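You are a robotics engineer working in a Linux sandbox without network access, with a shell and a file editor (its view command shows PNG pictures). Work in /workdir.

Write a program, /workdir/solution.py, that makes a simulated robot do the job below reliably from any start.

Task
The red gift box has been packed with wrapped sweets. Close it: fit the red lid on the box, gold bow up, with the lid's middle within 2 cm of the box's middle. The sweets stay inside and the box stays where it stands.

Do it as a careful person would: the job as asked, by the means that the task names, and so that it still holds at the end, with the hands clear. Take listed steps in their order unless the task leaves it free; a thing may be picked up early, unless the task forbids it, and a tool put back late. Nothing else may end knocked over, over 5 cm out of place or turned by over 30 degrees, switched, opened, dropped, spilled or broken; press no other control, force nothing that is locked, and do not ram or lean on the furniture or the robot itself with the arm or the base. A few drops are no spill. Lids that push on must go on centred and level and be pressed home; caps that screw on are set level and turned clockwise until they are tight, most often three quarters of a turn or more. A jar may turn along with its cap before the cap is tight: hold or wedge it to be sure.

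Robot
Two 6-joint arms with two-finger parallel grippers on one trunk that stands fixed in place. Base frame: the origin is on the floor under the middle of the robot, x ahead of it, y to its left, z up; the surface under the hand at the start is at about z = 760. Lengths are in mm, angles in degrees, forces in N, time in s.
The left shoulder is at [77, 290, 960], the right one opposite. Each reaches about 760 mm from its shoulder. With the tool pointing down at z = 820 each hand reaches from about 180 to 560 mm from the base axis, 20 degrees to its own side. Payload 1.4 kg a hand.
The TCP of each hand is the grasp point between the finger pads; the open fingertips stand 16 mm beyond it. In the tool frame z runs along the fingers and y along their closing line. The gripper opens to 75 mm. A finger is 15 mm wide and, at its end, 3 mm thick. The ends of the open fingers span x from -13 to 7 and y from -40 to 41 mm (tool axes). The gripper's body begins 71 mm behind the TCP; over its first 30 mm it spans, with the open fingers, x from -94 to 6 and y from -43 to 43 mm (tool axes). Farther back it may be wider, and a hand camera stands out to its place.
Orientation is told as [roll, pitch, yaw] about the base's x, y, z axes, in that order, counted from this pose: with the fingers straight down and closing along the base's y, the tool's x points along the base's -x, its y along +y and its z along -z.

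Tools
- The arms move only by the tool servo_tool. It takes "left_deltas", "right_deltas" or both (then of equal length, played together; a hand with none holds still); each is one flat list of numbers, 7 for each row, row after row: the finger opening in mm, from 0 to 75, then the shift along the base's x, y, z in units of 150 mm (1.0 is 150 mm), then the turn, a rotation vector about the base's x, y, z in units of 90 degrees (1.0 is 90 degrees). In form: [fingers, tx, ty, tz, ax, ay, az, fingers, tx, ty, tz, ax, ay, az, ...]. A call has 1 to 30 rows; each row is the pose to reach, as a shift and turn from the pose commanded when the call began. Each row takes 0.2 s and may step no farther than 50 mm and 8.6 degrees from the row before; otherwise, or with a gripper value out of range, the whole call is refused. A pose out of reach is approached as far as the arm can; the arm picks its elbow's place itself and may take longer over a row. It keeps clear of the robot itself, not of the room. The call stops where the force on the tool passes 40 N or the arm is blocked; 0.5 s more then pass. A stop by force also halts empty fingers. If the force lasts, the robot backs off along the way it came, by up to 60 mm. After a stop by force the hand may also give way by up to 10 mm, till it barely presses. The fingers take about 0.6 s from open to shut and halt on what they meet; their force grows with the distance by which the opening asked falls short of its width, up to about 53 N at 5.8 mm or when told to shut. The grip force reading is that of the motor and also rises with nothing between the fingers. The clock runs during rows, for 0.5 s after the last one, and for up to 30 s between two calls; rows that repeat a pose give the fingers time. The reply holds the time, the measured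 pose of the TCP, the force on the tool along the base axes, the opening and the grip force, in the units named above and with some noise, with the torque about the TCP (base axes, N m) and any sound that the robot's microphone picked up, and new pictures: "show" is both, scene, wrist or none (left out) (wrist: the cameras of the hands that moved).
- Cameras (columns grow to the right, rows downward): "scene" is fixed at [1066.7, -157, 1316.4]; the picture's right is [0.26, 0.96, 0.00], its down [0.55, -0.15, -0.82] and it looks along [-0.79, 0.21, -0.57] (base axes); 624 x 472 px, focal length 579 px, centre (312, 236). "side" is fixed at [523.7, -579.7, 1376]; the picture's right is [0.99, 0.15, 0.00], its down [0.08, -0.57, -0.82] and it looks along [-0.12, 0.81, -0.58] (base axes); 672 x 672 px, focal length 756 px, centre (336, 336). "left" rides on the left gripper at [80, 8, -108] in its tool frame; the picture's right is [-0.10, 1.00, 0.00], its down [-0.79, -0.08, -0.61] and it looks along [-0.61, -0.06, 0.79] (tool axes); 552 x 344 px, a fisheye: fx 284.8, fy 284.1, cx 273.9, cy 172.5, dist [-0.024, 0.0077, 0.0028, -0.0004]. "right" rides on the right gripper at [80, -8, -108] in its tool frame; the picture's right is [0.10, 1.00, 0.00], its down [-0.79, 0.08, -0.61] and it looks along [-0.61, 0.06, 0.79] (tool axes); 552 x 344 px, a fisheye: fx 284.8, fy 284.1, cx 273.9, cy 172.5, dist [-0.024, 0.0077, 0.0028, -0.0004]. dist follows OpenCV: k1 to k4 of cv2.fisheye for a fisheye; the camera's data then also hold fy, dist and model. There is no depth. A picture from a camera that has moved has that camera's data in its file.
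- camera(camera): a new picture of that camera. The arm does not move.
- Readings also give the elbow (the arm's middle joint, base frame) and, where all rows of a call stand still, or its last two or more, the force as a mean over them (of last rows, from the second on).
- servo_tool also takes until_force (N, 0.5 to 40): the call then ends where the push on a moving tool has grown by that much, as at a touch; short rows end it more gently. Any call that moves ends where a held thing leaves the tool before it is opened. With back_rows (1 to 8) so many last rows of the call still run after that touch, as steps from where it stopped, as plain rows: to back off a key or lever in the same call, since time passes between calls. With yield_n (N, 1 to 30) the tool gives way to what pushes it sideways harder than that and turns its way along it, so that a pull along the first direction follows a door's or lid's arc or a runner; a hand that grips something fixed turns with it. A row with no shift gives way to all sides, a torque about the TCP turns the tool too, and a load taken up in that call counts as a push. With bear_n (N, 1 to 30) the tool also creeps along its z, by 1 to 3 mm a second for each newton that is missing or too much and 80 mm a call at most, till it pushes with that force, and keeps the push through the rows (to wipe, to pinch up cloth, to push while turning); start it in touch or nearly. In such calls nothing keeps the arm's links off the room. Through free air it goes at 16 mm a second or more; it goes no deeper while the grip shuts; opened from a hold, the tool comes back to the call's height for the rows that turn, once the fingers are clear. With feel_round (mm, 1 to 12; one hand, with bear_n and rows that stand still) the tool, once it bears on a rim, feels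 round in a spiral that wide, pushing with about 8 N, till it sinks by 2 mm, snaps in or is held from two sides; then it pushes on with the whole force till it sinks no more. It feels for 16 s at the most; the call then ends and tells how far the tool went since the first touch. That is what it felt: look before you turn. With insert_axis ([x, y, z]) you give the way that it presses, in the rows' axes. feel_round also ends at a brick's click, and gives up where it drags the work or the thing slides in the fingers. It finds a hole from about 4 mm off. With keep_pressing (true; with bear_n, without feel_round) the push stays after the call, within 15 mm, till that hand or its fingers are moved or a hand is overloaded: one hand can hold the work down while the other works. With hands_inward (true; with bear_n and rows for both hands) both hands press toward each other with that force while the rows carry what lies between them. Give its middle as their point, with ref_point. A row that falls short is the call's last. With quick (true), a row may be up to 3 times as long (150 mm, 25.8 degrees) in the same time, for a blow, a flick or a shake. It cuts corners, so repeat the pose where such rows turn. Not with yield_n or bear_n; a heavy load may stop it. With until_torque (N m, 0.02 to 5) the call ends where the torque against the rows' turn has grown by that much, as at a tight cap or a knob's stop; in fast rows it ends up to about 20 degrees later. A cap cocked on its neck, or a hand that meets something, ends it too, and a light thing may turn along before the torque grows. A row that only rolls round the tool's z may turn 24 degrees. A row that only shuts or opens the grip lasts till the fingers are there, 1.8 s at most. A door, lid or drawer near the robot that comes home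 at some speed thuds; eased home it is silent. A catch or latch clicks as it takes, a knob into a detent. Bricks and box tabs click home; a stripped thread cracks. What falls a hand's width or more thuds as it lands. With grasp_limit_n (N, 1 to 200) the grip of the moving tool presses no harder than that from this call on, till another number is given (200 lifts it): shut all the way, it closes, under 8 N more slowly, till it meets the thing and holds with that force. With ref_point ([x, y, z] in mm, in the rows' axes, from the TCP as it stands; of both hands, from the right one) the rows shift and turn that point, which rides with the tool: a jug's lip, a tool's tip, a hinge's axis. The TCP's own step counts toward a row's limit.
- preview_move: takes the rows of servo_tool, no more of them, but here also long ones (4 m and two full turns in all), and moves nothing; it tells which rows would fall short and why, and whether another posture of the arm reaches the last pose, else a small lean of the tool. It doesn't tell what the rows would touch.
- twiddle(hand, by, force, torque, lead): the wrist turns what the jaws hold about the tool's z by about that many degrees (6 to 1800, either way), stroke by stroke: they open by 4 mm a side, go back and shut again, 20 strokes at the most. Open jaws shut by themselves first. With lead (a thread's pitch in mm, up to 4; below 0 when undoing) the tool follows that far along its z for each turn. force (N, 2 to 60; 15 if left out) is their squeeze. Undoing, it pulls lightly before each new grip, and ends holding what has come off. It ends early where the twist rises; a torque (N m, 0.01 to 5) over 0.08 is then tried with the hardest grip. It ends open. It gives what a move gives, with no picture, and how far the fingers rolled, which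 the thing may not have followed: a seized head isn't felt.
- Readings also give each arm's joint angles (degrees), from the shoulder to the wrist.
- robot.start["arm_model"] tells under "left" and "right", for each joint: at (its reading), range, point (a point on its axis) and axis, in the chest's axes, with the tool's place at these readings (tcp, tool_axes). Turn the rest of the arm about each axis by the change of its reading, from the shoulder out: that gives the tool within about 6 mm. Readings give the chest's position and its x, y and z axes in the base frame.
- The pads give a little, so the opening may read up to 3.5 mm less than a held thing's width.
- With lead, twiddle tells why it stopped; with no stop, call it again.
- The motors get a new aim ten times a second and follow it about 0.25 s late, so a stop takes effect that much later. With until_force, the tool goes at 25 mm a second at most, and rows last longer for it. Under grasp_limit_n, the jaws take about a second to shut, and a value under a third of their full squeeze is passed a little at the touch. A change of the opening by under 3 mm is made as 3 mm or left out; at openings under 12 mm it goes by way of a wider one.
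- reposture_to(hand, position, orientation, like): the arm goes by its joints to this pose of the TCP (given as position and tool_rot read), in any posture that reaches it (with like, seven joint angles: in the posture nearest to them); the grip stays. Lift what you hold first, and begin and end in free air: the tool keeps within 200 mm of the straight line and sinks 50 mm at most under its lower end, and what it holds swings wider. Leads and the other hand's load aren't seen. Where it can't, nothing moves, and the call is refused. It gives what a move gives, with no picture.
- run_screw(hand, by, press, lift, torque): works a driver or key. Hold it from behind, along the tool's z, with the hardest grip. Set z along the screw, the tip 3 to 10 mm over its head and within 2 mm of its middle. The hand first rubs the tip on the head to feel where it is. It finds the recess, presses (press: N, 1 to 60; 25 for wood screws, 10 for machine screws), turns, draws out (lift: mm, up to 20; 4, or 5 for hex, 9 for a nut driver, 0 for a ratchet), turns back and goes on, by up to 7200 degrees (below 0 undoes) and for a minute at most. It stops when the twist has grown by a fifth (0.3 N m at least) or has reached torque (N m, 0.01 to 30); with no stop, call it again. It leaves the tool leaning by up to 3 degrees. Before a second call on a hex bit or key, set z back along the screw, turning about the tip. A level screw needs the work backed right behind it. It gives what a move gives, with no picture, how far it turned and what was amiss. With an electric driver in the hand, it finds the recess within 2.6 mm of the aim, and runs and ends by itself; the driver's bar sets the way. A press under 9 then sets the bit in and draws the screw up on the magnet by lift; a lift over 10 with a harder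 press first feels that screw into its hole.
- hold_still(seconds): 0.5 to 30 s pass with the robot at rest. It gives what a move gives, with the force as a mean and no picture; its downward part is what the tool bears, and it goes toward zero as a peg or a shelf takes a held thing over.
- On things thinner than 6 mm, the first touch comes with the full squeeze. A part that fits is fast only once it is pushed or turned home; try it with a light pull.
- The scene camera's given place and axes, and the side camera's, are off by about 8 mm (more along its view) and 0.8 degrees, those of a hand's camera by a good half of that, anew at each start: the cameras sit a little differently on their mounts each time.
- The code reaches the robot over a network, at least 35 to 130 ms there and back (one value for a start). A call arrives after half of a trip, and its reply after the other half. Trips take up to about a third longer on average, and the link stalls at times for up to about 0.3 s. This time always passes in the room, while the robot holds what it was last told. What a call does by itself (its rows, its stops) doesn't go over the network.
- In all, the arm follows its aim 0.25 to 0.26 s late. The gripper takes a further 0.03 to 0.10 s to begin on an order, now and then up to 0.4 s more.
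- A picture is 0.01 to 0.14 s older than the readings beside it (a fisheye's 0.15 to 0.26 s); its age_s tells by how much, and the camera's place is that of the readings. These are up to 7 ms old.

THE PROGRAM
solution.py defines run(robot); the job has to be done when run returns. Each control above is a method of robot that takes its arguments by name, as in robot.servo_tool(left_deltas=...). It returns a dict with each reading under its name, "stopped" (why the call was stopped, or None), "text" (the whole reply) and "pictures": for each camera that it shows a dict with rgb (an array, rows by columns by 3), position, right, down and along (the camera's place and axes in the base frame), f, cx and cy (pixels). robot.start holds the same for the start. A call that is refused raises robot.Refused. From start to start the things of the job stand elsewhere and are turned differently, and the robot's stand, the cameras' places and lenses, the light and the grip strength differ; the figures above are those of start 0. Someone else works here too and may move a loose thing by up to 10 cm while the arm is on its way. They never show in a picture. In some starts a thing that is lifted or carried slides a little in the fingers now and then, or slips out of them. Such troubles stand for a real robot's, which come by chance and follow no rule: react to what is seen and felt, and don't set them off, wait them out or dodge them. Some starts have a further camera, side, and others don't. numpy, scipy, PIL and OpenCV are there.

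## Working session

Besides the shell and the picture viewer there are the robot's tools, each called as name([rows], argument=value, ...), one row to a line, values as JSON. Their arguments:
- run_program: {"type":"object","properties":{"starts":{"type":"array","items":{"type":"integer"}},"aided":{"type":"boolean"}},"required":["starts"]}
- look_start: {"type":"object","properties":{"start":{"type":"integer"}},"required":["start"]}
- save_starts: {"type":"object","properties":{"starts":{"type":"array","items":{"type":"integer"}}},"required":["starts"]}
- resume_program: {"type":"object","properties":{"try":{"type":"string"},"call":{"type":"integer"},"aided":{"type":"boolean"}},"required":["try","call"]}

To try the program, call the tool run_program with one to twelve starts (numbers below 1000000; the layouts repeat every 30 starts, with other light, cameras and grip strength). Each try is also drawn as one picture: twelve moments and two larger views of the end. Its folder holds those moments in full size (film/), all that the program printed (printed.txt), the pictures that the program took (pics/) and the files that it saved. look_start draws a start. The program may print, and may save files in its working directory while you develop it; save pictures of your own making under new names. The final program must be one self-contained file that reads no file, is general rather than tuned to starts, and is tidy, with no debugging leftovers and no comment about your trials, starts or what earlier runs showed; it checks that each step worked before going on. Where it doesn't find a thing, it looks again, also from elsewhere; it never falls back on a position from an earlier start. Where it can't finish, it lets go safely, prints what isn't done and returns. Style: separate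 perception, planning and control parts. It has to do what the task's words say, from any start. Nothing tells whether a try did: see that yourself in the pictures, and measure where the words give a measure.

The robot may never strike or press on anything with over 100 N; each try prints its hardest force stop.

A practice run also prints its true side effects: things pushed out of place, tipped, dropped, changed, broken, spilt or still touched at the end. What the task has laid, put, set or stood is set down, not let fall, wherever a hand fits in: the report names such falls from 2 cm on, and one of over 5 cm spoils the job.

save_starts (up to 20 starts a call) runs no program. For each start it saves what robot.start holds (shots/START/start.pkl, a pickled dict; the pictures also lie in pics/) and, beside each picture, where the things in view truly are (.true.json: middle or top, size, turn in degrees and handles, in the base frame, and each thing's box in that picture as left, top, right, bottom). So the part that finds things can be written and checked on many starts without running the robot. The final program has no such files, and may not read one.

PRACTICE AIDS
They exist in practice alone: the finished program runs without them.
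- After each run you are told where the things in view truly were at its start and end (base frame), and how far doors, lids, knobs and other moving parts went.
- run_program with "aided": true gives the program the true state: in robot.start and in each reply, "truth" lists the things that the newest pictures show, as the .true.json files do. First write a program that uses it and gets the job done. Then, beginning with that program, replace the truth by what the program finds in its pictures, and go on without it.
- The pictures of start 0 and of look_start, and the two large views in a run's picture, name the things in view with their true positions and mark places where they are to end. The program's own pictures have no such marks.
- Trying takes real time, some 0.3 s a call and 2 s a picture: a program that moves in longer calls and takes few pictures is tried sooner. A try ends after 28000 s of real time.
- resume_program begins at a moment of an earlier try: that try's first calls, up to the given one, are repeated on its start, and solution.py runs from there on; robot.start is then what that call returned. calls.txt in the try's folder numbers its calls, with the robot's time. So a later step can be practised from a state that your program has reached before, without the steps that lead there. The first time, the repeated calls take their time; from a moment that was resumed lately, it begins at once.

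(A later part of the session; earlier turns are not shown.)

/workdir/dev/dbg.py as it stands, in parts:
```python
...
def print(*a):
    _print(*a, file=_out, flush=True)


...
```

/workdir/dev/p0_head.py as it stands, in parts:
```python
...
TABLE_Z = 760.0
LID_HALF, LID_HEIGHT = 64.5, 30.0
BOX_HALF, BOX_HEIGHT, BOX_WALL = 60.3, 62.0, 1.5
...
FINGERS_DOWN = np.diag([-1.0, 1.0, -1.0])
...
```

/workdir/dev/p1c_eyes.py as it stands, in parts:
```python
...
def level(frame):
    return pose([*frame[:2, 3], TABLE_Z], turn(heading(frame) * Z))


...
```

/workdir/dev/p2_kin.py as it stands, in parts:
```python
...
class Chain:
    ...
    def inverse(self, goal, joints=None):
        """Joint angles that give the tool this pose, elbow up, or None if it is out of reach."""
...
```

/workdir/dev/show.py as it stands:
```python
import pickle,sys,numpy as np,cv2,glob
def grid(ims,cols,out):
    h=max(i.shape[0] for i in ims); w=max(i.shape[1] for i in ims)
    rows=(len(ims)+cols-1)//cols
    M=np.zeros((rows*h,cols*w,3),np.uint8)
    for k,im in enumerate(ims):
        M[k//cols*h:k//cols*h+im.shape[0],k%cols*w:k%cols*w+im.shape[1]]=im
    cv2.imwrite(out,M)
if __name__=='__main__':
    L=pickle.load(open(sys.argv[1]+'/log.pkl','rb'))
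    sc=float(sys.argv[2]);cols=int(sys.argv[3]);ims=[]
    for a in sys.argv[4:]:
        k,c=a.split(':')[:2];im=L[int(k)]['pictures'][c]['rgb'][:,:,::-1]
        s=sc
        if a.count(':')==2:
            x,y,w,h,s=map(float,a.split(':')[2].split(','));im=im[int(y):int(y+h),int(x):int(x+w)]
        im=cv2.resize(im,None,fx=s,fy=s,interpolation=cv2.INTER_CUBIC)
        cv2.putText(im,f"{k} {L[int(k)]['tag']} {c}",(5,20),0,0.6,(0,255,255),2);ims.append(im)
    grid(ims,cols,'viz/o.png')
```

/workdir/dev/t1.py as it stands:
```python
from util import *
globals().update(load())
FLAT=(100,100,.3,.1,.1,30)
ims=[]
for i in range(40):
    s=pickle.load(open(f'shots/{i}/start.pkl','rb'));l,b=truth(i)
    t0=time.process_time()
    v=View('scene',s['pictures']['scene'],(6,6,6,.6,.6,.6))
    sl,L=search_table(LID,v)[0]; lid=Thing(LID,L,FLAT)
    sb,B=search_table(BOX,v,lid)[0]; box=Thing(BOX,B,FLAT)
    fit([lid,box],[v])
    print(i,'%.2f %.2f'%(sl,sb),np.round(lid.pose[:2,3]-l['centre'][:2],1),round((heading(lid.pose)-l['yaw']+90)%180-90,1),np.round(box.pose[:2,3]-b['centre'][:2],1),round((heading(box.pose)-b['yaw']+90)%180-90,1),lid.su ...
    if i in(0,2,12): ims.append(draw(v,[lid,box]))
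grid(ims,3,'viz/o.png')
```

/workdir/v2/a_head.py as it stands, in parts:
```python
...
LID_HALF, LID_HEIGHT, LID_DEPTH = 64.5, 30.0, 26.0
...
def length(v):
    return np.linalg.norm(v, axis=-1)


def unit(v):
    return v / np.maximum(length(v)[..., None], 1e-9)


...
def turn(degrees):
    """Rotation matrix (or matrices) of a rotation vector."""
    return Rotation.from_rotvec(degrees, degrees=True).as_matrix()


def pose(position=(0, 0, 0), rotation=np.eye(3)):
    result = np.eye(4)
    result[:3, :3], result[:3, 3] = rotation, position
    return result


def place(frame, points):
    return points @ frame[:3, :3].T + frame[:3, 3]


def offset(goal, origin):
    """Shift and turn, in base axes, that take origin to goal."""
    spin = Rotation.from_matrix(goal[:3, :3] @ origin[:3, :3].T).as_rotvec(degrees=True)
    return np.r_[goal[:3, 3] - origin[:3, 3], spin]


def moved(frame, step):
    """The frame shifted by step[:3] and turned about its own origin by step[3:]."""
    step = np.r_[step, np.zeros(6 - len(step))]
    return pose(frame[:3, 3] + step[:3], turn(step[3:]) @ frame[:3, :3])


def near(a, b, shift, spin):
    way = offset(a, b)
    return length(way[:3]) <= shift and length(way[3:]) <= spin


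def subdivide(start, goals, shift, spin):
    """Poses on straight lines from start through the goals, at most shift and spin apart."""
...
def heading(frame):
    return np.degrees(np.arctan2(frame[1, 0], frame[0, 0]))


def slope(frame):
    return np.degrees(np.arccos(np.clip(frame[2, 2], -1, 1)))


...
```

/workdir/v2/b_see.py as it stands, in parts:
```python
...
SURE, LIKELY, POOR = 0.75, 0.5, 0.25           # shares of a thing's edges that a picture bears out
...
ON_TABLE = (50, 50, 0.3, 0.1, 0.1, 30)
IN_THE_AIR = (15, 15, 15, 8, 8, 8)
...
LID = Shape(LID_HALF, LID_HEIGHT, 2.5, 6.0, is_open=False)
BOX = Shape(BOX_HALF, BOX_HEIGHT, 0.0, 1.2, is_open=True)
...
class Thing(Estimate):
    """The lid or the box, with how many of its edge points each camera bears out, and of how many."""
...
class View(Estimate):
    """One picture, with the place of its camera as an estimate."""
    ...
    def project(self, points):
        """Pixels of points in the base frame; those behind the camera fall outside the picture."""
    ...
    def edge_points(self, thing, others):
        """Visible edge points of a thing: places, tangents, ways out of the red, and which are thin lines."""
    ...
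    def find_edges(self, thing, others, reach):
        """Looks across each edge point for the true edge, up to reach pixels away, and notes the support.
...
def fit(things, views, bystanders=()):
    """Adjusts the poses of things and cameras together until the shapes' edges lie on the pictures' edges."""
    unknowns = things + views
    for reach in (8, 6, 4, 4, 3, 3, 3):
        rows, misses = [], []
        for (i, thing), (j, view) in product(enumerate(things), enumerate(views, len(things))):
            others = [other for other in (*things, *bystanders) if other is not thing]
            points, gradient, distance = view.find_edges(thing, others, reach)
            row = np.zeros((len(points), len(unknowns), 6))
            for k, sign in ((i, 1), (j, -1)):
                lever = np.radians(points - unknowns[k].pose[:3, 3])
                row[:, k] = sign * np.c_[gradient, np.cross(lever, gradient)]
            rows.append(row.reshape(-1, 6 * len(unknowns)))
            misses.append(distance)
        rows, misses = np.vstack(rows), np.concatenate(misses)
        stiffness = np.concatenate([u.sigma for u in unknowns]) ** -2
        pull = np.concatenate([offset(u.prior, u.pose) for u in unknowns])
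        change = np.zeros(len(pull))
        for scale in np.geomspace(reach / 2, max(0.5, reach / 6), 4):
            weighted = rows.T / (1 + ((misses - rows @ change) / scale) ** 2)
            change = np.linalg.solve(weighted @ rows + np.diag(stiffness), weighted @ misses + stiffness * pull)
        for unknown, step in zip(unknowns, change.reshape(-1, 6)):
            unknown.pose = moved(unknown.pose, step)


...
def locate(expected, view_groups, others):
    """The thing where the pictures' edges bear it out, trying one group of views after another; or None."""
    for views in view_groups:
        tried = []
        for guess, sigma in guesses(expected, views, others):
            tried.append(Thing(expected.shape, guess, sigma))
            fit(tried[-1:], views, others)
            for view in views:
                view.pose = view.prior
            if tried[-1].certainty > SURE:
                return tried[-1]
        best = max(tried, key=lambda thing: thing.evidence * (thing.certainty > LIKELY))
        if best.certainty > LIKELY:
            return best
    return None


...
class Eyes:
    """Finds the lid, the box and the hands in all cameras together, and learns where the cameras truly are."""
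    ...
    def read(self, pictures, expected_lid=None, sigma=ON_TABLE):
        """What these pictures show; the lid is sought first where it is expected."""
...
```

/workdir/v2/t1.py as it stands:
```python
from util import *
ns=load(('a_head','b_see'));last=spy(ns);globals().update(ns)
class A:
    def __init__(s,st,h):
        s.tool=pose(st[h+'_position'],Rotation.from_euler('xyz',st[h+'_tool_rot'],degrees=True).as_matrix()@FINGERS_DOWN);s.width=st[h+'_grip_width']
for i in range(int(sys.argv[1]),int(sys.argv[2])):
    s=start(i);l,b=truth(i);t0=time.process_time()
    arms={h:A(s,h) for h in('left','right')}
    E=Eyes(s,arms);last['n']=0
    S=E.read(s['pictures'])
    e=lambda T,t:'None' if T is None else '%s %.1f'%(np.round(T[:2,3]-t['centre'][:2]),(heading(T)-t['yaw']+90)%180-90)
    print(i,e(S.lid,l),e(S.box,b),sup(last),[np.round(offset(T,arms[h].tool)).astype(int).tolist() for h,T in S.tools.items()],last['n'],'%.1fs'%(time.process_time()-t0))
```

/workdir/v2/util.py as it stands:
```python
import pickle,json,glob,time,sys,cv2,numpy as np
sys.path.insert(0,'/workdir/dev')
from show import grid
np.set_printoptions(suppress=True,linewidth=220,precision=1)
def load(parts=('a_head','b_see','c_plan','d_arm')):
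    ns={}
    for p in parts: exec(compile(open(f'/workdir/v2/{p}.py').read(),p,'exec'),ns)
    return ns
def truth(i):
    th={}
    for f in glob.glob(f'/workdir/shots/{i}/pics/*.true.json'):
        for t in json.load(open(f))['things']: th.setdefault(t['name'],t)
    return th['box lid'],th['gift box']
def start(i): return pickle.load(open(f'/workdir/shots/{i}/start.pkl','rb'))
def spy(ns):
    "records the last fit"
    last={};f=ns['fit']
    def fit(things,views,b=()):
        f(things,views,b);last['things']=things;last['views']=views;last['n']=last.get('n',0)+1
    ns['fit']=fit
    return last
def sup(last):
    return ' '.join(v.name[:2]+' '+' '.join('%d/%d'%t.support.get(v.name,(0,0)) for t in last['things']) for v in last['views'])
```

View /workdir/viz/o.png

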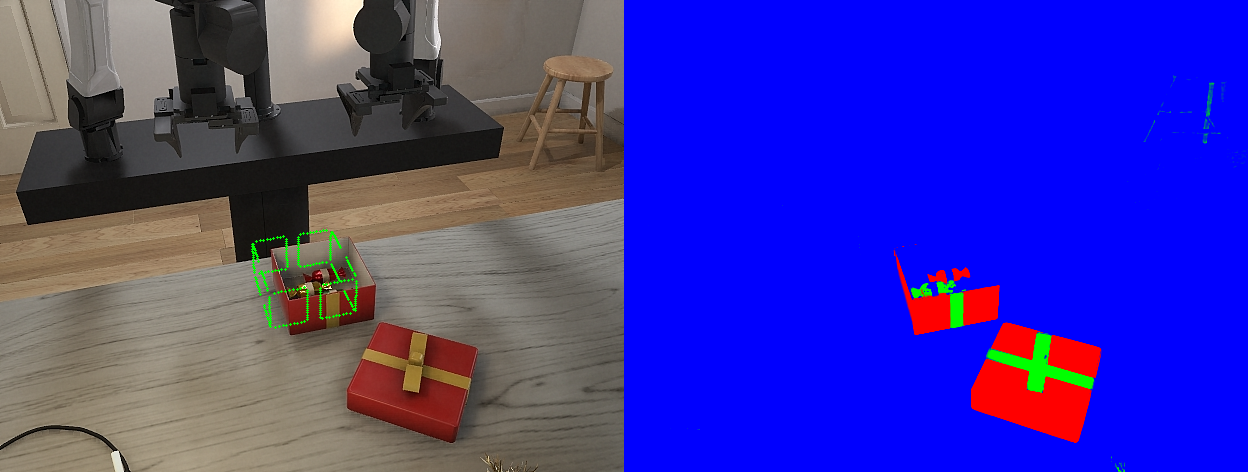

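```bash
cd /workdir/v2; python3 - <<'E'
s=open('b_see.py').read()
old=s[s.index("            tried.append(Thing(expected.shape, guess, sigma))"):s.index("        best = max(tried, key=lambda thing")]
new='''            thing = Thing(expected.shape, guess, sigma)
            fit([thing], views, others)
            thing.pose = views[0].prior @ inverse(views[0].pose) @ thing.pose
            for view in views:      # the cameras are adjusted later, to both things at once
                view.pose = view.prior
            if thing.certainty > SURE:
                return thing
            tried.append(thing)
'''
s=s.replace(old,new)
open('b_see.py','w').write(s)
E
export OMP_NUM_THREADS=1 OPENBLAS_NUM_THREADS=1; (python3 t1.py 0 20 > /tmp/a.txt &  python3 t1.py 20 40 > /tmp/b.txt; wait); cat /tmp/a.txt /tmp/b.txt | sed 's/  */ /g; s/\.\]/]/g; s/\. / /g; s/, / /g' | cut -d' ' -f1-11 | paste - - 
```

```text
0 [ 0 -0] 0.2 [0 1] -0.3 sc 113/117 143/156	1 [-1 2] -0.3 [-0 3] 0.1 sc 126/126 143/146 ri
2 [-6 -0] 0.2 [-6 -0] 0.0 sc 121/123 141/164 ri	3 [ 1 -5] -0.1 [ 1 -5] -0.1 sc 127/128
4 [2 0] -0.3 [2 0] 0.0 sc 117/118 140/146 ri	5 [-2 -0] 0.3 [-2 0] -0.0 sc 119/120 140/146 ri
6 [2 1] 0.2 [2 1] -0.1 sc 114/115 142/164 ri	7 [-2 -4] 0.5 [-2 -4] 0.1 sc 115/115 137/164 ri
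8 [-1 1] -0.3 [-1 1] 89.9 sc 119/119 109/118 ri	9 [-1 3] -0.5 [-1 3] -0.1 sc 126/126 142/146 ri
10 [-1 -2] -0.2 [-1 -2] 0.1 sc 119/120 140/155 ri	11 [-2 2] -0.6 [-2 3] -0.3 sc 116/118 159/164 ri
12 [-2 -1] 0.6 [-2 -2] 0.5 sc 115/119 126/159 ri	13 [1 2] 0.6 [1 1] 0.1 sc 126/128 136/146 ri
14 [ 1 -4] 0.3 [ 1 -5] 0.1 sc 112/112	15 [-3 4] -0.1 [-3 3] 0.3 sc 116/118 124/146 ri
16 [ 7 -2] 0.1 [ 6 -1] -0.4 sc 126/130	17 [1 1] 0.3 [1 0] 0.2 sc 125/126 152/164 ri
18 [4 2] 0.0 [4 2] -0.1 sc 123/126 145/164 ri	19 [3 4] -0.1 [3 4] -0.1 sc 108/108 138/164 ri
20 [-0 0] 0.3 [-0 1] -0.2 sc 126/128 136/146 ri	21 [ 5 -4] 0.3 [ 6 -3] 0.1 sc 117/120
22 [-1 6] 0.7 [0 6] 0.3 sc 76/76 144/164 ri	23 [-2 2] -0.3 [-2 2] -0.0 sc 117/118 119/146 ri
24 [-1 5] 0.4 [-1 5] -0.0 sc 97/101 137/157 ri	25 [-4 1] -0.4 [-4 2] -0.1 sc 114/117 143/146 ri
26 [1 4] 0.0 [1 5] -0.2 sc 101/102 138/164 ri	27 [ 3 -3] -0.2 [ 3 -2] -0.2 sc 127/128
28 [-2 0] -0.2 [-2 0] 0.1 sc 117/118 133/153 ri	29 [ 3 -2] -0.4 [3 0] -0.5 sc 117/120 124/146
30 [-0 -2] 0.2 [ 0 -1] -0.2 sc 115/115 145/164	31 [-3 2] -0.4 [-3 3] -0.3 sc 120/120 155/164 ri
32 [-1 1] 0.5 [-0 -1] 0.4 sc 90/90 163/164 ri	33 [-3 3] 0.1 [-3 3] 0.3 sc 128/128 141/164 ri
34 [1 1] -0.4 [1 1] -0.0 sc 99/101 142/164 ri	35 [1 0] 0.2 [2 0] -0.2 sc 114/117 128/151 ri
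36 [-2 1] 0.3 [-2 1] 0.1 sc 127/128 140/164 ri	37 [-2 3] -0.8 [-2 3] -0.2 sc 113/116 136/164 ri
38 [8 4] -0.2 [8 4] 0.1 sc 119/119 151/164 ri	39 [1 2] -0.2 [2 1] 0.1 sc 126/126 142/146 ri
```

```bash
cd /workdir/v2; cat > c_plan.py <<'E'


# ---------------------------------------------------------------- planning

ELBOW, STRAIGHT_ELBOW = 2, 17.0     # the elbow's place among the joints, and its angle at full stretch
BEST_TILT, TILTS = 25, range(10, 56, 5)
SKEWS = (0, 15, -15, 30, -30, 45, -45)
FINGERTIP_GAP = 4.0                 # between the fingertips and the top of the lid
CARRY_HEIGHT = BOX_HEIGHT + 25      # of the lid's foot over the table
CORNERS = np.array([(1, 1, 0), (-1, 1, 0), (-1, -1, 0), (1, -1, 0)])

# Outermost points of the gripper's body and of its camera, in tool axes.
HAND_POINTS = np.array([(x, y, z) for x, z in ((-94, -71), (-94, -101), (6, -71)) for y in (-43, 0, 43)]
                       + [(x, y, z) for x, z in ((50, -100), (92, -99), (110, -123)) for y in (-25, 0, 25)])

Grasp = namedtuple("Grasp", "hand tool opening")    # the tool's pose in the lid's axes


class Chain:
    """An arm's six turning joints, from the robot's own model of them."""

    def __init__(self, start, hand):
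        model = start["arm_model"][hand]
        chest = pose(start["chest position"], np.transpose(start["chest axes"]))
        self.turning = length(model["axis"]) > 0.5
        self.rest = np.array(model["at"])[self.turning]
        self.low, self.high = np.array(model["range"], float)[self.turning].T
        self.low[ELBOW] = STRAIGHT_ELBOW
        self.points = place(chest, np.array(model["point"])[self.turning])
        self.axes = unit(np.array(model["axis"])[self.turning] @ chest[:3, :3].T)
        self.shoulder = self.points[0]
        self.tool = chest @ pose(model["tcp"], Rotation.from_matrix(np.transpose(model["tool_axes"])).as_matrix())

    def links(self, joints):
        """The tool's pose, and each joint's point and axis."""
        frame, points, axes = np.eye(4), [], []
        for spin, point, axis in zip(turn(self.axes * (joints - self.rest)[:, None]), self.points, self.axes):
            points.append(place(frame, point))
            axes.append(frame[:3, :3] @ axis)
            frame = frame @ pose(point - spin @ point, spin)
        return frame @ self.tool, np.array(points), np.array(axes)

    def forward(self, joints):
        return self.links(joints)[0]

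    def solve(self, goal, joints):
        """The joint angles nearest to these that give the tool this pose, or None if it is out of reach."""
        for _ in range(30):
            tool, points, axes = self.links(joints)
            miss = offset(goal, tool) * [1, 1, 1, 3, 3, 3]
            if length(miss) < 0.03:
                return joints
            rates = np.vstack([np.radians(np.cross(axes, tool[:3, 3] - points)).T, 3 * axes.T])
            step = np.linalg.solve(rates.T @ rates + 0.002 * np.eye(6), rates.T @ miss)
            joints = np.clip(joints + step * min(1, 25 / np.abs(step).max()), self.low, self.high)
        return None

    def strain(self, goals):
        """0 for poses well within reach, more as a joint nears its limit, infinite beyond it."""
        joints, margin = self.rest, np.inf
        for goal in goals:
            joints = self.solve(goal, joints)
            if joints is None:
                return np.inf
            margin = min(margin, np.min(joints - self.low), np.min(self.high - joints))
        return max(0.0, 35 - margin) ** 2 / 10

    def bearing(self, point):
        """The compass direction from the shoulder to the point."""
        return np.degrees(np.arctan2(point[1] - self.shoulder[1], point[0] - self.shoulder[0]))


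def hand_rotation(direction, tilt):
    """Fingers closing level, leaning from straight down by tilt toward the compass direction."""
    return turn(direction * Z) @ turn(-tilt * Y) @ FINGERS_DOWN


def pinch(direction, tilt, back):
    """The tool in the lid's axes, with the fingertips just over its top, back from the knot."""
    rotation, angle = hand_rotation(direction, tilt), np.radians(tilt)
    height = LID_HEIGHT + FINGERTIP_GAP + 16 * np.cos(angle) + 6 * np.sin(angle)
    return pose(turn(direction * Z) @ [-back - 7 * np.sin(angle), 0, height], rotation)


def distance_to_box(points, box):
    local = np.abs(place(inverse(box), points) - BOX_HEIGHT / 2 * Z)
    return length(np.maximum(local - (BOX_HALF, BOX_HALF, BOX_HEIGHT / 2), 0))


def hand_is_clear(tool, box):
    points = place(tool, HAND_POINTS)
    return points[:, 2].min() > TABLE_Z + 22 and distance_to_box(points, box).min() > 18


def lid_can_turn(lid, box, angle):
    """Whether the lid lies flat and can be turned on the table by this angle without meeting the box."""
    outline = np.vstack([np.linspace(a, b, 9) for a, b in zip(CORNERS, np.roll(CORNERS, 1, 0))]) * LID_HALF
    swept = np.vstack([place(moved(lid, [0, 0, 0, 0, 0, part]), outline) for part in np.linspace(0, angle, 5)])
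    return slope(lid) < 4 and distance_to_box(swept, box).min() > 6


def plan_seat(arm, held, box, lid):
    """The quarter turn of the lid on the box that suits the hand holding it best, and its strain."""
    options = []
    for quarters in range(4):
        spin = pose(rotation=turn(90 * quarters * Z))
        tools = [box @ pose(height * Z) @ spin @ held for height in (CARRY_HEIGHT, BOX_HEIGHT - LID_DEPTH)]
        swing = length(offset(box @ spin, lid)[3:])
        if swing < 140:
            options.append((arm.strain(tools) + 0.1 * swing, quarters))
    strain, quarters = min(options)
    return pose(rotation=turn(90 * quarters * Z)), strain


def plan_grasp(arms, lid, box):
    """The easiest pinch on the bow from which the lid can be put on the box, or None.

    A far lid takes a leaning hand. Fingers that close askew turn the lid on the table into line."""
    options = []
    for (hand, arm), end, skew, tilt, back in product(arms.items(), (0, 180), SKEWS, TILTS, (0, 22)):
        tool = lid @ pinch(end + skew, tilt, back)
        sideways = abs((heading(lid) + end + skew - arm.chain.bearing(lid[:3, 3]) + 180) % 360 - 180)
        across = length(lid[:2, 3] - arm.chain.shoulder[:2])
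        cost = abs(tilt - BEST_TILT) + 0.6 * abs(skew) + 1.5 * back + 0.5 * max(0, sideways - 45) + 0.1 * across
        if sideways < 120 and not (skew and back) and hand_is_clear(tool, box):
            options.append((cost, hand, end, skew, tilt, back))
    best, least = None, np.inf
    for cost, hand, end, skew, tilt, back in sorted(options):
        if cost >= least:
            break
        arm, tool = arms[hand], pinch(end + skew, tilt, back)
        cost += arm.strain([lid @ tool, moved(lid @ tool, CARRY_HEIGHT * Z)])
        if cost < least and (not skew or lid_can_turn(lid, box, skew)):
            cost += plan_seat(arm, pinch(end, tilt, back), box, moved(lid, [0, 0, 0, 0, 0, skew]))[1]
            if cost < least:
                best, least = Grasp(hand, tool, 45.0 if abs(skew) < 10 else 75.0), cost
    return best


def plan_lookout(hand, box):
    """A pose beside the box, out of the other hand's way, from which this hand's camera sees box and lid."""
    side = 1 if hand == "left" else -1
    return pose(box[:3, 3] + (-10, side * 235, 175), hand_rotation(-side * 85, 30))


def plan_fitting(box, spin, corner):
    """Poses of the lid that hook one of its corners over the box and let the rest follow.

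    The lid starts tipped and wide of that corner, so neither need be exact. It sinks, slides until its
    skirt meets the box there, sinks on like a pair of shears and comes level."""
    def lid_at(wide, height, tip):
        tipped = pose(wide * corner + (BOX_HEIGHT + height) * Z, turn(tip * np.cross(Z, corner)))
        return box @ tipped @ spin
    return [lid_at(*step) for step in ((6, 22, 5), (6, 2, 5), (-3.5, 1, 5), (-3.5, -10, 4.5), (-2, -18, 0))]
E
cat > t2.py <<'E'
from util import *
ns=load(('a_head','b_see','c_plan'));globals().update(ns)
class A:
    def __init__(s,st,h): s.chain=Chain(st,h)
    def strain(s,g): return s.chain.strain(g)
st=start(0);arms={h:A(st,h) for h in('left','right')}
rng=np.random.default_rng(int(sys.argv[3]))
for i in range(int(sys.argv[1]),int(sys.argv[2])):
    l,b=truth(i);t0=time.process_time()
    L=pose([*l['centre'][:2],760],turn(l['yaw']*Z));B=pose([*b['centre'][:2],760],turn(b['yaw']*Z))
    if int(sys.argv[3]):
        a=rng.uniform(0,6.28);L=moved(L,[100*np.cos(a),100*np.sin(a),0])
    g=plan_grasp(arms,L,B)
    if g is None: print(i,L[:2,3],l['yaw'],'NONE %.1fs'%(time.process_time()-t0));continue
    T=L@g.tool;z=g.tool[:3,2];d=np.degrees(np.arctan2(z[1],z[0]));sk=(d+90)%180-90
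    j=arms[g.hand].chain.solve(T,arms[g.hand].chain.rest)
    held=pose(rotation=turn(-sk*Z))@g.tool
    sp,s=plan_seat(arms[g.hand],held,B,moved(L,[0,0,0,0,0,sk]));P=B@pose(36*Z)@sp@held
    print(i,L[:2,3].round(),l['yaw'],g.hand,'tilt %.0f skew %.0f back %.0f head %.0f'%(np.degrees(np.arccos(-z[2])),sk,length(g.tool[:2,3]),np.degrees(np.arctan2(T[1,2],T[0,2]))),j.round().astype(int),'seat %.0f %.0f'%(np.degrees(np.arctan2(P[1,2],P[0,2])),s),'%.1fs'%(time.process_time()-t0))
E
export OMP_NUM_THREADS=1 OPENBLAS_NUM_THREADS=1; (python3 t2.py 0 15 0 > /tmp/a.txt &  python3 t2.py 15 30 0 > /tmp/b.txt; wait); cat /tmp/a.txt /tmp/b.txt | sed 's/  */ /g; s/\.\]/]/g; s/\. / /g; s/, / /g'
```

```text
0 [624 67] 142.0 left tilt 40 skew 0 back 4 head -38 [ 20 59 61 21 79 -14] seat -0 4 0.2s
1 [613 67] 62.0 left tilt 55 skew 45 back 6 head -73 [ 13 62 62 21 45 -45] seat -90 2 0.9s
2 [610 17] 100.0 left tilt 50 skew 15 back 5 head -65 [ 20 62 61 17 57 -32] seat -90 2 0.5s
3 [646 169] -69.0 left tilt 45 skew 15 back 5 head -54 [ 6 61 58 27 58 -38] seat -90 4 0.3s
4 [729 70] 9.0 NONE 1.0s
5 [660 141] -7.0 left tilt 45 skew 0 back 5 head -7 [16 58 67 10 96 7] seat 0 1 0.2s
6 [629 66] -34.0 left tilt 40 skew 0 back 4 head -34 [ 21 60 59 21 81 -10] seat 0 3 0.2s
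7 [559 16] -75.0 left tilt 40 skew 0 back 4 head -75 [ 24 58 61 33 60 -44] seat -90 1 0.1s
8 [606 59] 63.0 left tilt 50 skew 45 back 5 head -72 [ 15 61 60 25 50 -44] seat -90 2 0.8s
9 [665 54] 69.0 NONE 1.2s
10 [616 -14] 24.0 right tilt 55 skew 45 back 6 head 69 [ 19 63 60 14 51 -34] seat 90 2 0.7s
11 [560 72] -139.0 left tilt 30 skew -30 back 3 head 11 [ 28 55 64 37 108 35] seat -0 1 0.2s
12 [600 43] -116.0 right tilt 55 skew 0 back 6 head 64 [ 26 63 63 6 60 -24] seat 90 3 0.5s
13 [578 127] 11.0 left tilt 30 skew 0 back 3 head 11 [ 21 53 68 33 105 29] seat 0 1 0.1s
14 [643 105] -39.0 left tilt 45 skew 0 back 5 head -39 [ 15 58 66 13 73 -17] seat 0 4 0.2s
15 [604 45] -62.0 left tilt 45 skew 0 back 5 head -62 [ 19 59 63 22 61 -33] seat -90 3 0.2s
16 [586 140] -144.0 left tilt 30 skew -15 back 3 head 21 [ 20 56 62 38 109 37] seat -0 2 0.1s
17 [566 150] 74.0 left tilt 30 skew 45 back 3 head -61 [ 13 52 70 37 68 -44] seat -90 3 0.4s
18 [650 69] -17.0 left tilt 45 skew 0 back 5 head -17 [22 61 61 13 94 4] seat 0 2 0.3s
19 [622 41] -56.0 left tilt 45 skew 0 back 5 head -56 [ 20 62 57 22 65 -27] seat -90 3 0.2s
20 [579 143] 5.0 left tilt 25 skew 0 back 3 head 5 [ 18 55 62 39 100 21] seat 0 0 0.0s
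21 [683 144] -42.0 left tilt 50 skew 0 back 5 head -42 [ 9 64 56 15 65 -23] seat 0 4 0.3s
22 [681 78] -32.0 left tilt 55 skew 0 back 6 head -32 [17 62 65 -1 78 -9] seat 0 3 0.4s
23 [611 92] -24.0 left tilt 35 skew 0 back 4 head -24 [20 57 63 25 88 -3] seat 0 2 0.1s
24 [605 55] -134.0 right tilt 55 skew 30 back 6 head 76 [ 25 73 40 24 51 -35] seat 90 1 1.0s
25 [619 111] 3.0 left tilt 40 skew 0 back 4 head 3 [ 22 55 69 19 106 20] seat 0 0 0.1s
26 [646 10] -82.0 left tilt 55 skew 30 back 6 head -52 [ 21 64 60 5 65 -19] seat -90 4 0.9s
27 [685 13] 139.0 left tilt 55 skew 15 back 6 head -26 [24 70 50 5 89 -1] seat 0 3 0.9s
28 [530 35] -2.0 left tilt 25 skew 0 back 3 head -2 [ 31 55 62 40 102 27] seat 0 0 0.1s
29 [662 3] 170.0 left tilt 55 skew -15 back 6 head -25 [26 65 60 0 91 1] seat -0 2 0.6s
```

```bash
cd /workdir/v2; cat > /tmp/x.py <<'E'
import sys;sys.path.insert(0,'/workdir/v2')
from util import *
ns=load(('a_head','b_see','c_plan'));globals().update(ns)
c=Chain(start(0),'left')
print('tilt: max radial reach of lid centre for elbow>=40 / >=18, at heading offsets 0,25,45,70; lowest hand point')
for tilt in(25,35,45,55,60,65,70,75,80):
    o=[]
    for dh in(0,25,45,70):
        j=c.rest;r40=r18=0
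        for r in range(480,820,4):
            L=pose([60+r*np.cos(-.35),300+r*np.sin(-.35),760],turn((-20+dh)*Z))
            k=c.solve(L@pinch(0,tilt,0),j)
            if k is None:
                if r18: break
                continue
            j=k;r18=r
            if j[2]>=40:r40=r
        o.append((r40,r18))
    print(tilt,o,round(place(pinch(0,tilt,0),HAND_POINTS)[:,2].min()))
for i in range(30):
    l,b=truth(i);print(i,round(np.hypot(l['centre'][0]-60,l['centre'][1]-300)),round((l['yaw']-c.bearing(l['centre'])+90)%180-90),end=' | ')
E
python3 /tmp/x.py
```

```text
tilt: max radial reach of lid centre for elbow>=40 / >=18, at heading offsets 0,25,45,70; lowest hand point
25 [(580, 592), (572, 584), (560, 572), (532, 548)] 102
35 [(620, 636), (612, 624), (588, 600), (544, 556)] 79
45 [(664, 676), (648, 660), (616, 632), (552, 568)] 55
55 [(696, 712), (680, 696), (644, 656), (560, 576)] 29
60 [(712, 728), (696, 708), (656, 672), (564, 580)] 13
65 [(728, 740), (708, 720), (668, 680), (568, 584)] -2
70 [(736, 752), (720, 732), (680, 692), (572, 584)] -16
75 [(744, 760), (728, 740), (688, 700), (576, 588)] -30
80 [(752, 764), (732, 744), (692, 704), (580, 596)] -44
0 610 -16 | 1 600 85 | 2 619 -53 | 3 600 -56 | 4 707 28 | 5 621 8 | 6 615 -12 | 7 574 -45 | 8 597 87 | 9 653 -89 | 10 639 53 | 11 550 65 | 12 598 89 | 13 546 29 | 14 615 -21 | 15 601 -37 | 16 550 53 | 17 528 -90 | 18 634 4 | 19 619 -31 | 20 542 22 | 21 642 -28 | 22 659 -12 | 23 589 -3 | 24 598 70 | 25 590 22 | 26 654 -56 | 27 688 -16 | 28 540 27 | 29 671 16 | 
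```

```bash
cd /workdir/v2; python3 - <<'E'
s=open('c_plan.py').read()
s=s.replace('''def pinch(direction, tilt, back):
    """The tool in the lid's axes, with the fingertips just over its top, back from the knot."""
    rotation, angle = hand_rotation(direction, tilt), np.radians(tilt)
    height = LID_HEIGHT + FINGERTIP_GAP + 16 * np.cos(angle) + 6 * np.sin(angle)
    return pose(turn(direction * Z) @ [-back - 7 * np.sin(angle), 0, height], rotation)
''','''def pinch(end, skew, tilt, back):
    """The tool in the lid's axes, pointing to one end of the bow, so far back from its knot."""
    angle = np.radians(tilt)
    height = LID_HEIGHT + FINGERTIP_GAP + 16 * np.cos(angle) + 6 * np.sin(angle)
    leaning = pose((-7 * np.sin(angle), 0, height), hand_rotation(0, tilt))
    return pose(rotation=turn(end * Z)) @ pose(-back * X, turn(skew * Z)) @ leaning
''')
s=s.replace("tool = lid @ pinch(end + skew, tilt, back)","tool = lid @ pinch(end, skew, tilt, back)")
s=s.replace("not (skew and back) and","(abs(skew) <= 30 or not back) and")
s=s.replace("arms[hand], pinch(end + skew, tilt, back)","arms[hand], pinch(end, skew, tilt, back)")
s=s.replace("pinch(end, tilt, back), box","pinch(end, 0, tilt, back), box")
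s=s.replace("max(0.0, 35 - margin) ** 2 / 10","max(0.0, 30 - margin) ** 2 / 10")
s=s.replace("1.5 * back","1.0 * back")
open('c_plan.py','w').write(s)
E
export OMP_NUM_THREADS=1 OPENBLAS_NUM_THREADS=1; (python3 t2.py 0 15 0 > /tmp/a.txt &  python3 t2.py 15 30 0 > /tmp/b.txt; wait); cat /tmp/a.txt /tmp/b.txt | sed 's/  */ /g; s/\.\]/]/g; s/\. / /g; s/, / /g' | awk '{print $1,$5,"t"$7,"s"$9,"b"$11,"h"$13}' | paste - - - - ; (python3 t2.py 0 30 1 > /tmp/a.txt &  python3 t2.py 0 30 2 > /tmp/b.txt; wait); grep -h NONE /tmp/a.txt /tmp/b.txt
```

```text
0 left t40 s0 b4 h-38	1 left t50 s45 b5 h-73	2 left t50 s15 b5 h-65	3 left t45 s15 b5 h-54
4 left t55 s-15 b28 h-6	5 left t40 s0 b4 h-7	6 left t40 s0 b4 h-34	7 left t40 s0 b4 h-75
8 left t50 s45 b5 h-72	9 NONE t s b h	10 right t55 s45 b6 h69	11 left t30 s-30 b3 h11
12 right t50 s0 b5 h64	13 left t25 s0 b3 h11	14 left t40 s0 b4 h-39	15 left t45 s0 b5 h-62
16 left t30 s-15 b3 h21	17 left t25 s45 b3 h-61	18 left t45 s0 b5 h-17	19 left t45 s0 b5 h-56
20 left t25 s0 b3 h5	21 left t50 s0 b5 h-42	22 left t50 s0 b5 h-32	23 left t35 s0 b4 h-24
24 right t55 s30 b27 h76	25 left t35 s0 b4 h3	26 left t55 s30 b6 h-52	27 left t55 s15 b6 h-26
28 left t25 s0 b3 h-2	29 left t55 s-15 b6 h-25		
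1 [708.1  36.1] 62.0 NONE 2.0s
3 [740.7 137. ] -69.0 NONE 2.2s
9 [763.5  71.2] 69.0 NONE 2.2s
24 [702.   30.8] -134.0 NONE 2.0s
29 [760.2 -16.1] 170.0 NONE 1.6s
5 [646.3  41.9] -7.0 NONE 1.0s
22 [758.4  14.6] -32.0 NONE 1.7s
27 [650.2 -80.7] 139.0 NONE 1.3s
```

```bash
cd /workdir/v2; cat > d_arm.py <<'E'


# ---------------------------------------------------------------- control

JOINT_SLACK = np.array([0.2, 0.8, 0.6, 0.45, 0.45, 0.4])   # by which friction holds a moving joint back
MOST_LEAD = 2.5
ROW_UNITS = np.repeat([150.0, 90.0], 3)
GRIP_FORCE = 35
BOW_WIDTHS = (12.0, 21.0)      # openings at which the fingers lie flat on the bow


class Arm:
    """Moves one hand to poses as the cameras see them, leading each joint by what holds it back."""

    def __init__(self, robot, hand):
        self.robot, self.hand = robot, hand
        self.chain = Chain(robot.start, hand)
        self.bias = np.zeros(6)                              # from the tool's pose as read to its pose as seen
        self.leads = np.array([-JOINT_SLACK, JOINT_SLACK])   # for joints turning down and up
        self.note(robot.start)
        self.aim, self.opening = self.chain.tool, 75.0       # as last commanded

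    def note(self, reply):
        position, angles, joints, self.width = (reply[f"{self.hand}_{key}"] for key in
                                                ("position", "tool_rot", "joint angles", "grip_width"))
        self.tool = pose(position, Rotation.from_euler("xyz", angles, degrees=True).as_matrix() @ FINGERS_DOWN)
        self.joints = self.nearest(self.tool, np.array(joints)[self.chain.turning])

    def nearest(self, frame, joints):
        solved = self.chain.solve(frame, joints)
        return joints if solved is None else solved

    @property
    def seen(self):
        return moved(self.tool, self.bias)

    @property
    def holds_bow(self):
        return self.opening == 0 and BOW_WIDTHS[0] < self.width < BOW_WIDTHS[1]

    def strain(self, goals):
        return self.chain.strain([moved(goal, -self.bias) for goal in goals])

    def play(self, aims, **options):
        """Commands the poses one after another; False if the robot stopped or fell short on the way."""
        aims = subdivide(self.aim, aims, 45, 8)
        for first in range(0, len(aims), 30):
            part = aims[first:first + 30]
            rows = [np.r_[self.opening, offset(aim, self.aim) / ROW_UNITS] for aim in part]
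            reply = self.robot.servo_tool(**{f"{self.hand}_deltas": np.ravel(rows).tolist()}, **options)
            self.note(reply)
            if reply["stopped"] or "out of reach" in reply["text"]:
                self.aim = self.tool
                return False
            self.aim = part[-1]
        return True

    def move(self, *goals, step=25.0, touching=False):
        """Goes straight through the goals, by step mm a row at most; False if it did not get there.

        What the joints then lack in free air corrects their leads."""
        joints = turned_at = before = self.joints
        lead, aims = self.nearest(self.aim, joints) - joints, []
        for target in subdivide(self.tool, [moved(goal, -self.bias) for goal in goals], step, min(5, step / 3)):
            joints = self.nearest(target, joints)
            moving = np.abs(joints - turned_at) > 0.08
            lead = np.where(moving, np.where(joints > turned_at, self.leads[1], self.leads[0]), lead)
            turned_at = np.where(moving, joints, turned_at)
            aims.append(self.chain.forward(joints + lead))
        if not self.play(aims + aims[-1:]):
            return False
        if not touching:
            for row, sign in zip(self.leads, (-1, 1)):
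                went = (lead == row) & (sign * (self.joints - before) > -0.1)
                row[went] = np.clip(lead + 0.7 * (joints - self.joints), -MOST_LEAD, MOST_LEAD)[went]
        return near(self.chain.forward(joints), target, 1, 1)

    def settle(self, goal, step, tolerance=2.5):
        """Moves to the goal and makes up for what the readings still lack."""
        for _ in range(3):
            if not self.move(goal, step=step):
                return False
            if near(self.seen, goal, tolerance, 1.2):
                break
        return True

    def grip(self, opening, force=GRIP_FORCE):
        self.opening = opening
        self.play([self.aim] * 2, grasp_limit_n=force)
E
cat > e_job.py <<'E'


# ---------------------------------------------------------------- the job

class Setback(Exception):
    """A step did not work; the job lets go, looks again and starts over."""


class Job:
    def __init__(self, robot):
        self.robot = robot
        self.arms = {hand: Arm(robot, hand) for hand in ("left", "right")}
        self.eyes = Eyes(robot.start, self.arms)
        self.worker = None          # the arm that is at the lid
        self.held = None            # the tool's pose in the axes of the lid that it holds
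        self.take_in(robot.start["pictures"])

    def take_in(self, pictures, expected=None, sigma=ON_TABLE):
        self.lid, self.box, tools = self.eyes.read(pictures, expected, sigma)
        for hand, tool in tools.items():
            self.arms[hand].bias = offset(tool, self.arms[hand].tool)

    def look(self, expected):
        """Takes new pictures with all cameras; the lid is sought first where it is expected."""
        reply = self.robot.hold_still(seconds=0.5)
        for arm in self.arms.values():
            arm.note(reply)
        pictures = {name: self.robot.camera(camera=name)["pictures"][name] for name in self.robot.start["pictures"]}
        lies_flat = self.held is None and (expected is None or expected[2, 3] < TABLE_Z + 2)
        self.take_in(pictures, expected, ON_TABLE if lies_flat else IN_THE_AIR)
        if self.lid is None or self.box is None:
            raise Setback("the lid or the box is not to be seen")

    def approach(self, grasp):
        """Brings the hand over the lid, steering by its camera, while the other hand watches."""
        for hand, arm in self.arms.items():
            lookout = plan_lookout(hand, self.box)
            if hand != grasp.hand and not near(arm.seen, lookout, 60, 15):
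                arm.move(lookout)
        self.worker = arm = self.arms[grasp.hand]
        arm.opening, lid, box = grasp.opening, self.lid, self.box
        for height in (75, 28, 28, 28):
            over = moved(self.lid @ grasp.tool, height * Z)
            if near(arm.seen, over, 7, 2.5):
                return
            if not arm.move(over, step=25 if height > 50 else 12):
                raise Setback("the hand does not get to the lid")
            self.look(self.lid)
            if not (near(self.lid, lid, 20, 10) and near(self.box, box, 20, 10)):
                raise Setback("the lid or the box has been moved")

    def pick_up(self, grasp):
        self.approach(grasp)
        arm = self.worker
        if not arm.settle(self.lid @ grasp.tool, step=6):
            raise Setback("the hand does not get to the bow")
        arm.grip(0)
        if not arm.holds_bow:
            raise Setback("the fingers missed the bow")
        self.held = grasp.held
        self.carry(moved(self.carried, (TABLE_Z + CARRY_HEIGHT - self.carried[2, 3]) * Z), step=15)
        self.check_load()

    @property
    def carried(self):
        return self.worker.seen @ inverse(self.held)

    def carry(self, *lids, **options):
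        arrived = self.worker.move(*(lid @ self.held for lid in lids), **options)
        if not self.worker.holds_bow:
            raise Setback("the lid slipped out of the fingers")
        return arrived

    def check_load(self):
        """Sees how the lid sits in the fingers and where it is from the box."""
        self.look(self.carried)
        self.held = inverse(self.lid) @ self.worker.seen

    def put_on(self, corner):
        spin = plan_seat(self.worker, self.held, self.box, self.lid)[0]
        for _ in range(4):
            hover, *way_down = plan_fitting(self.box, spin, corner)
            if near(self.lid, hover, 12, 3):
                break
            self.carry(hover, step=20)
            self.check_load()
        hover, hooked, *way_down = plan_fitting(self.box, spin, corner)
        self.worker.settle(hooked @ self.held, step=5)
        self.carry(*way_down, step=3, touching=True)
        self.check_load()
        return spin
E
python3 - <<'E'
s=open('/workdir/v2/c_plan.py').read()
s=s.replace('''Grasp = namedtuple("Grasp", "hand tool opening")    # the tool's pose in the lid's axes''','''Grasp = namedtuple("Grasp", "hand opening tool held")   # tool poses in the lid's axes, open and shut''')
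s=s.replace('''            cost += plan_seat(arm, pinch(end, 0, tilt, back), box, moved(lid, [0, 0, 0, 0, 0, skew]))[1]
''','''            held = pinch(end, 0, tilt, back)
            cost += plan_seat(arm, held, box, moved(lid, [0, 0, 0, 0, 0, skew]))[1]
''')
s=s.replace("Grasp(hand, tool, 45.0 if abs(skew) < 10 else 75.0)","Grasp(hand, 75.0 if skew else 45.0, tool, held)")
s=s.replace("CARRY_HEIGHT = BOX_HEIGHT + 25 ","CARRY_HEIGHT = BOX_HEIGHT + 30 ")
open('/workdir/v2/c_plan.py','w').write(s)
E
cat > dbg.py <<'E'


import pickle as _pickle, time as _time
np.set_printoptions(suppress=True, linewidth=250, precision=1)
_LOG, _MOVES, _S = [], [], {}
_print = print
_out = open("dbg.txt", "w")
def print(*a):
    _print(*a, file=_out, flush=True)
class Spy:
    def __init__(s, r): s._r = r; _S["truth"] = r.start.get("truth")
    def __getattr__(s, k):
        v = getattr(s._r, k)
        if k not in ("camera", "servo_tool", "hold_still"): return v
        def call(**kw):
            rep = v(**kw)
            if kw.get("camera") == "scene": _S["truth"] = rep.get("truth")
            if k == "servo_tool":
                _S["reply"] = rep
                if rep["stopped"] or "out of reach" in rep["text"]:
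                    print("STOP", rep["stopped"], [x[:200] for x in rep["text"].split("\n") if "reach" in x])
            return rep
        return call
_fit = fit
def fit(things, views, b=()):
    _fit(things, views, b); _S["fit"] = (things, views); _S["n"] = _S.get("n", 0) + 1
_read = Eyes.read
def read(self, pictures, expected=None, sigma=ON_TABLE):
    _S["n"] = 0
    state = _pickle.dumps(self.__dict__)
    S = _read(self, pictures, expected, sigma)
    things, views = _S["fit"]
    tr = {t["name"]: t for t in (_S["truth"] or [])}
    t = m = ""
    if "box lid" in tr and "gift box" in tr:
        l, b = tr["box lid"], tr["gift box"]
        t = "TRUE %d %d %d y%d t%d" % (*(np.array(l["centre"]) - b["centre"] + [0, 0, 5]), (l["yaw"] - b["yaw"] + 45) % 90 - 45, l["tilt"])
    if S.box is not None: m = "box %.0f %.0f y%.1f" % (*S.box[:2, 3], (heading(S.box) + 45) % 90 - 45)
    if S.box is not None and S.lid is not None:
        m += " lid-box %.1f %.1f %.1f y%.1f t%.1f" % (*offset(S.lid, S.box)[:3], (heading(S.lid) - heading(S.box) + 45) % 90 - 45, slope(S.lid))
    print("SEE", len(_LOG), m, t, "|", " ".join(v.name[:2] + " " + " ".join("%d/%d" % x.support.get(v.name, (0, 0)) for x in things) for v in views), "n%d" % _S["n"], "".join(h[0] for h in S.tools))
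    _LOG.append(dict(tag="", lid=S.lid, box=S.box, pictures=pictures, cams={v.name: v.pose for v in views}, state=state, expected=expected, sigma=sigma, tr=tr))
    _pickle.dump(_LOG, open("log.pkl", "wb"))
    return S
Eyes.read = read
_move = Arm.move
def move(self, *goals, **kw):
    way = offset(goals[-1], self.seen); j0 = self.joints; l0 = self.leads.copy()
    ok = _move(self, *goals, **kw)
    miss = offset(self.seen, goals[-1])
    print(" mv", self.hand[0], np.round(way).astype(int), "miss", np.round(miss[:3], 1), "%.1f" % length(miss[3:]), "F", np.round(_S["reply"][self.hand + "_wrist_force"]).astype(int), "w", self.width, "" if ok else "FAIL")
    _MOVES.append(dict(hand=self.hand, before=j0, goal=self.nearest(moved(goals[-1], -self.bias), self.joints), aim=self.nearest(self.aim, self.joints), after=self.joints, leads=l0, n=len(goals), touching=kw.get("touching"), width=self.width, ok=ok))
    _pickle.dump(_MOVES, open("moves.pkl", "wb"))
    return ok
Arm.move = move
_grip = Arm.grip
def grip(self, opening, *a, **kw):
    _grip(self, opening, *a, **kw); print(" grip", opening, self.width, _S["reply"][self.hand + "_grip_force"])
Arm.grip = grip
_pg = plan_grasp
def plan_grasp(*a, **kw):
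    g = _pg(*a, **kw)
    if g is None: print("PLAN none")
    else:
        z = g.tool[:3, 2]
        print("PLAN", g.hand, "tilt %.0f skew %.0f back %.0f" % (np.degrees(np.arccos(-z[2])), (np.degrees(np.arctan2(z[1], z[0])) + 90) % 180 - 90, length(g.tool[:2, 3])))
    return g
_setback = Setback.__init__
Setback.__init__ = lambda self, *a: (print("SETBACK", *a), _setback(self, *a))[1]
E
cat > x1.py <<'E'
def run(robot):
    J = Job(Spy(robot))
    for k in range(4):
        try:
            J.pick_up(plan_grasp(J.arms, J.lid, J.box)); break
        except Setback:
            J.worker.grip(60); J.worker.move(moved(J.worker.seen, 50 * Z)); J.held = None; J.look(J.lid)
    order = sorted(CORNERS, key=lambda c: length(place(J.box, 60 * c) - J.worker.chain.shoulder))
    for c in order:
        print("TRY", J.box[:3, :3] @ c)
        spin = J.put_on(c)
        if c is order[-1]: break
        J.carry(moved(J.lid, 42 * Z), step=8); J.check_load()
    J.carry(J.box @ pose((BOX_HEIGHT - LID_DEPTH - 10) * Z) @ spin, step=4, touching=True)
    J.check_load()
    J.worker.grip(45); J.worker.move(moved(J.worker.seen, 70 * Z), step=12); J.held = None; J.look(J.lid)
E
cat > ../mk.sh <<'E'
cd /workdir/v2; cat a_head.py b_see.py c_plan.py d_arm.py e_job.py "$@" > ../solution.py
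E
cat > ../pr.sh <<'E'
for d in ${@:-$(ls -d /workdir/runs/* | tail -1)}; do echo "== $d"; sed 's/  */ /g; s/\[ /[/g; s/ \]/]/g; s/\.0,/,/g; s/\.0\]/]/g; s/array//g' $d/dbg.txt | grep .; done
E
cat > ov.py <<'E'
from util import *
globals().update(load(('a_head','b_see')))
run=sys.argv[1]
run=sorted(glob.glob('/workdir/runs/*'))[-1] if run=='last' else glob.glob('/workdir/runs/%03d_*'%int(run))[0]
L=pickle.load(open(run+'/log.pkl','rb'));ims=[]
for a in sys.argv[3:]:
    k,c=a.split(':')[:2];e=L[int(k)];v=View(c,e['pictures'][c],[1]*6);v.pose=e['cams'].get(c,v.pose);sc=3
    things=[Thing(s,e[n],[1]*6) for s,n in((LID,'lid'),(BOX,'box')) if e[n] is not None]
    im=cv2.resize(v.picture['rgb'][:,:,::-1],None,fx=sc,fy=sc,interpolation=cv2.INTER_CUBIC);allp=[]
    for t in things:
        o=[x for x in things if x is not t];px=v.project(v.edge_points(t,o)[0]);allp.append(px)
        p,_,d=v.find_edges(t,o,3)
        for pts,col in((px,(255,0,0)),(v.project(p),(255,0,255)),(v.project(p[np.abs(d)<1]),(0,255,0))):
            for q in pts: cv2.circle(im,tuple(np.round(((q+.5)*sc-.5)*16).astype(int)),24,col,-1,cv2.LINE_AA,4)
    if allp and len(np.vstack(allp)) and a.count(':')<2:
        q=np.vstack(allp);lo=np.maximum(q.min(0)-45,0).astype(int)*sc;hi=(q.max(0)+45).astype(int)*sc;im=im[lo[1]:hi[1],lo[0]:hi[0]].copy()
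    s=min(600/im.shape[1],440/im.shape[0]);im=cv2.resize(im,None,fx=s,fy=s,interpolation=cv2.INTER_AREA)
    cv2.putText(im,a,(5,20),0,.6,(0,255,255),2);ims.append(im)
grid(ims,int(sys.argv[2]),'/workdir/viz/o.png')
E
sh ../mk.sh dbg.py x1.py; python3 -c "
import ast;ast.parse(open('/workdir/solution.py').read())"
```

```text
(no output)
```

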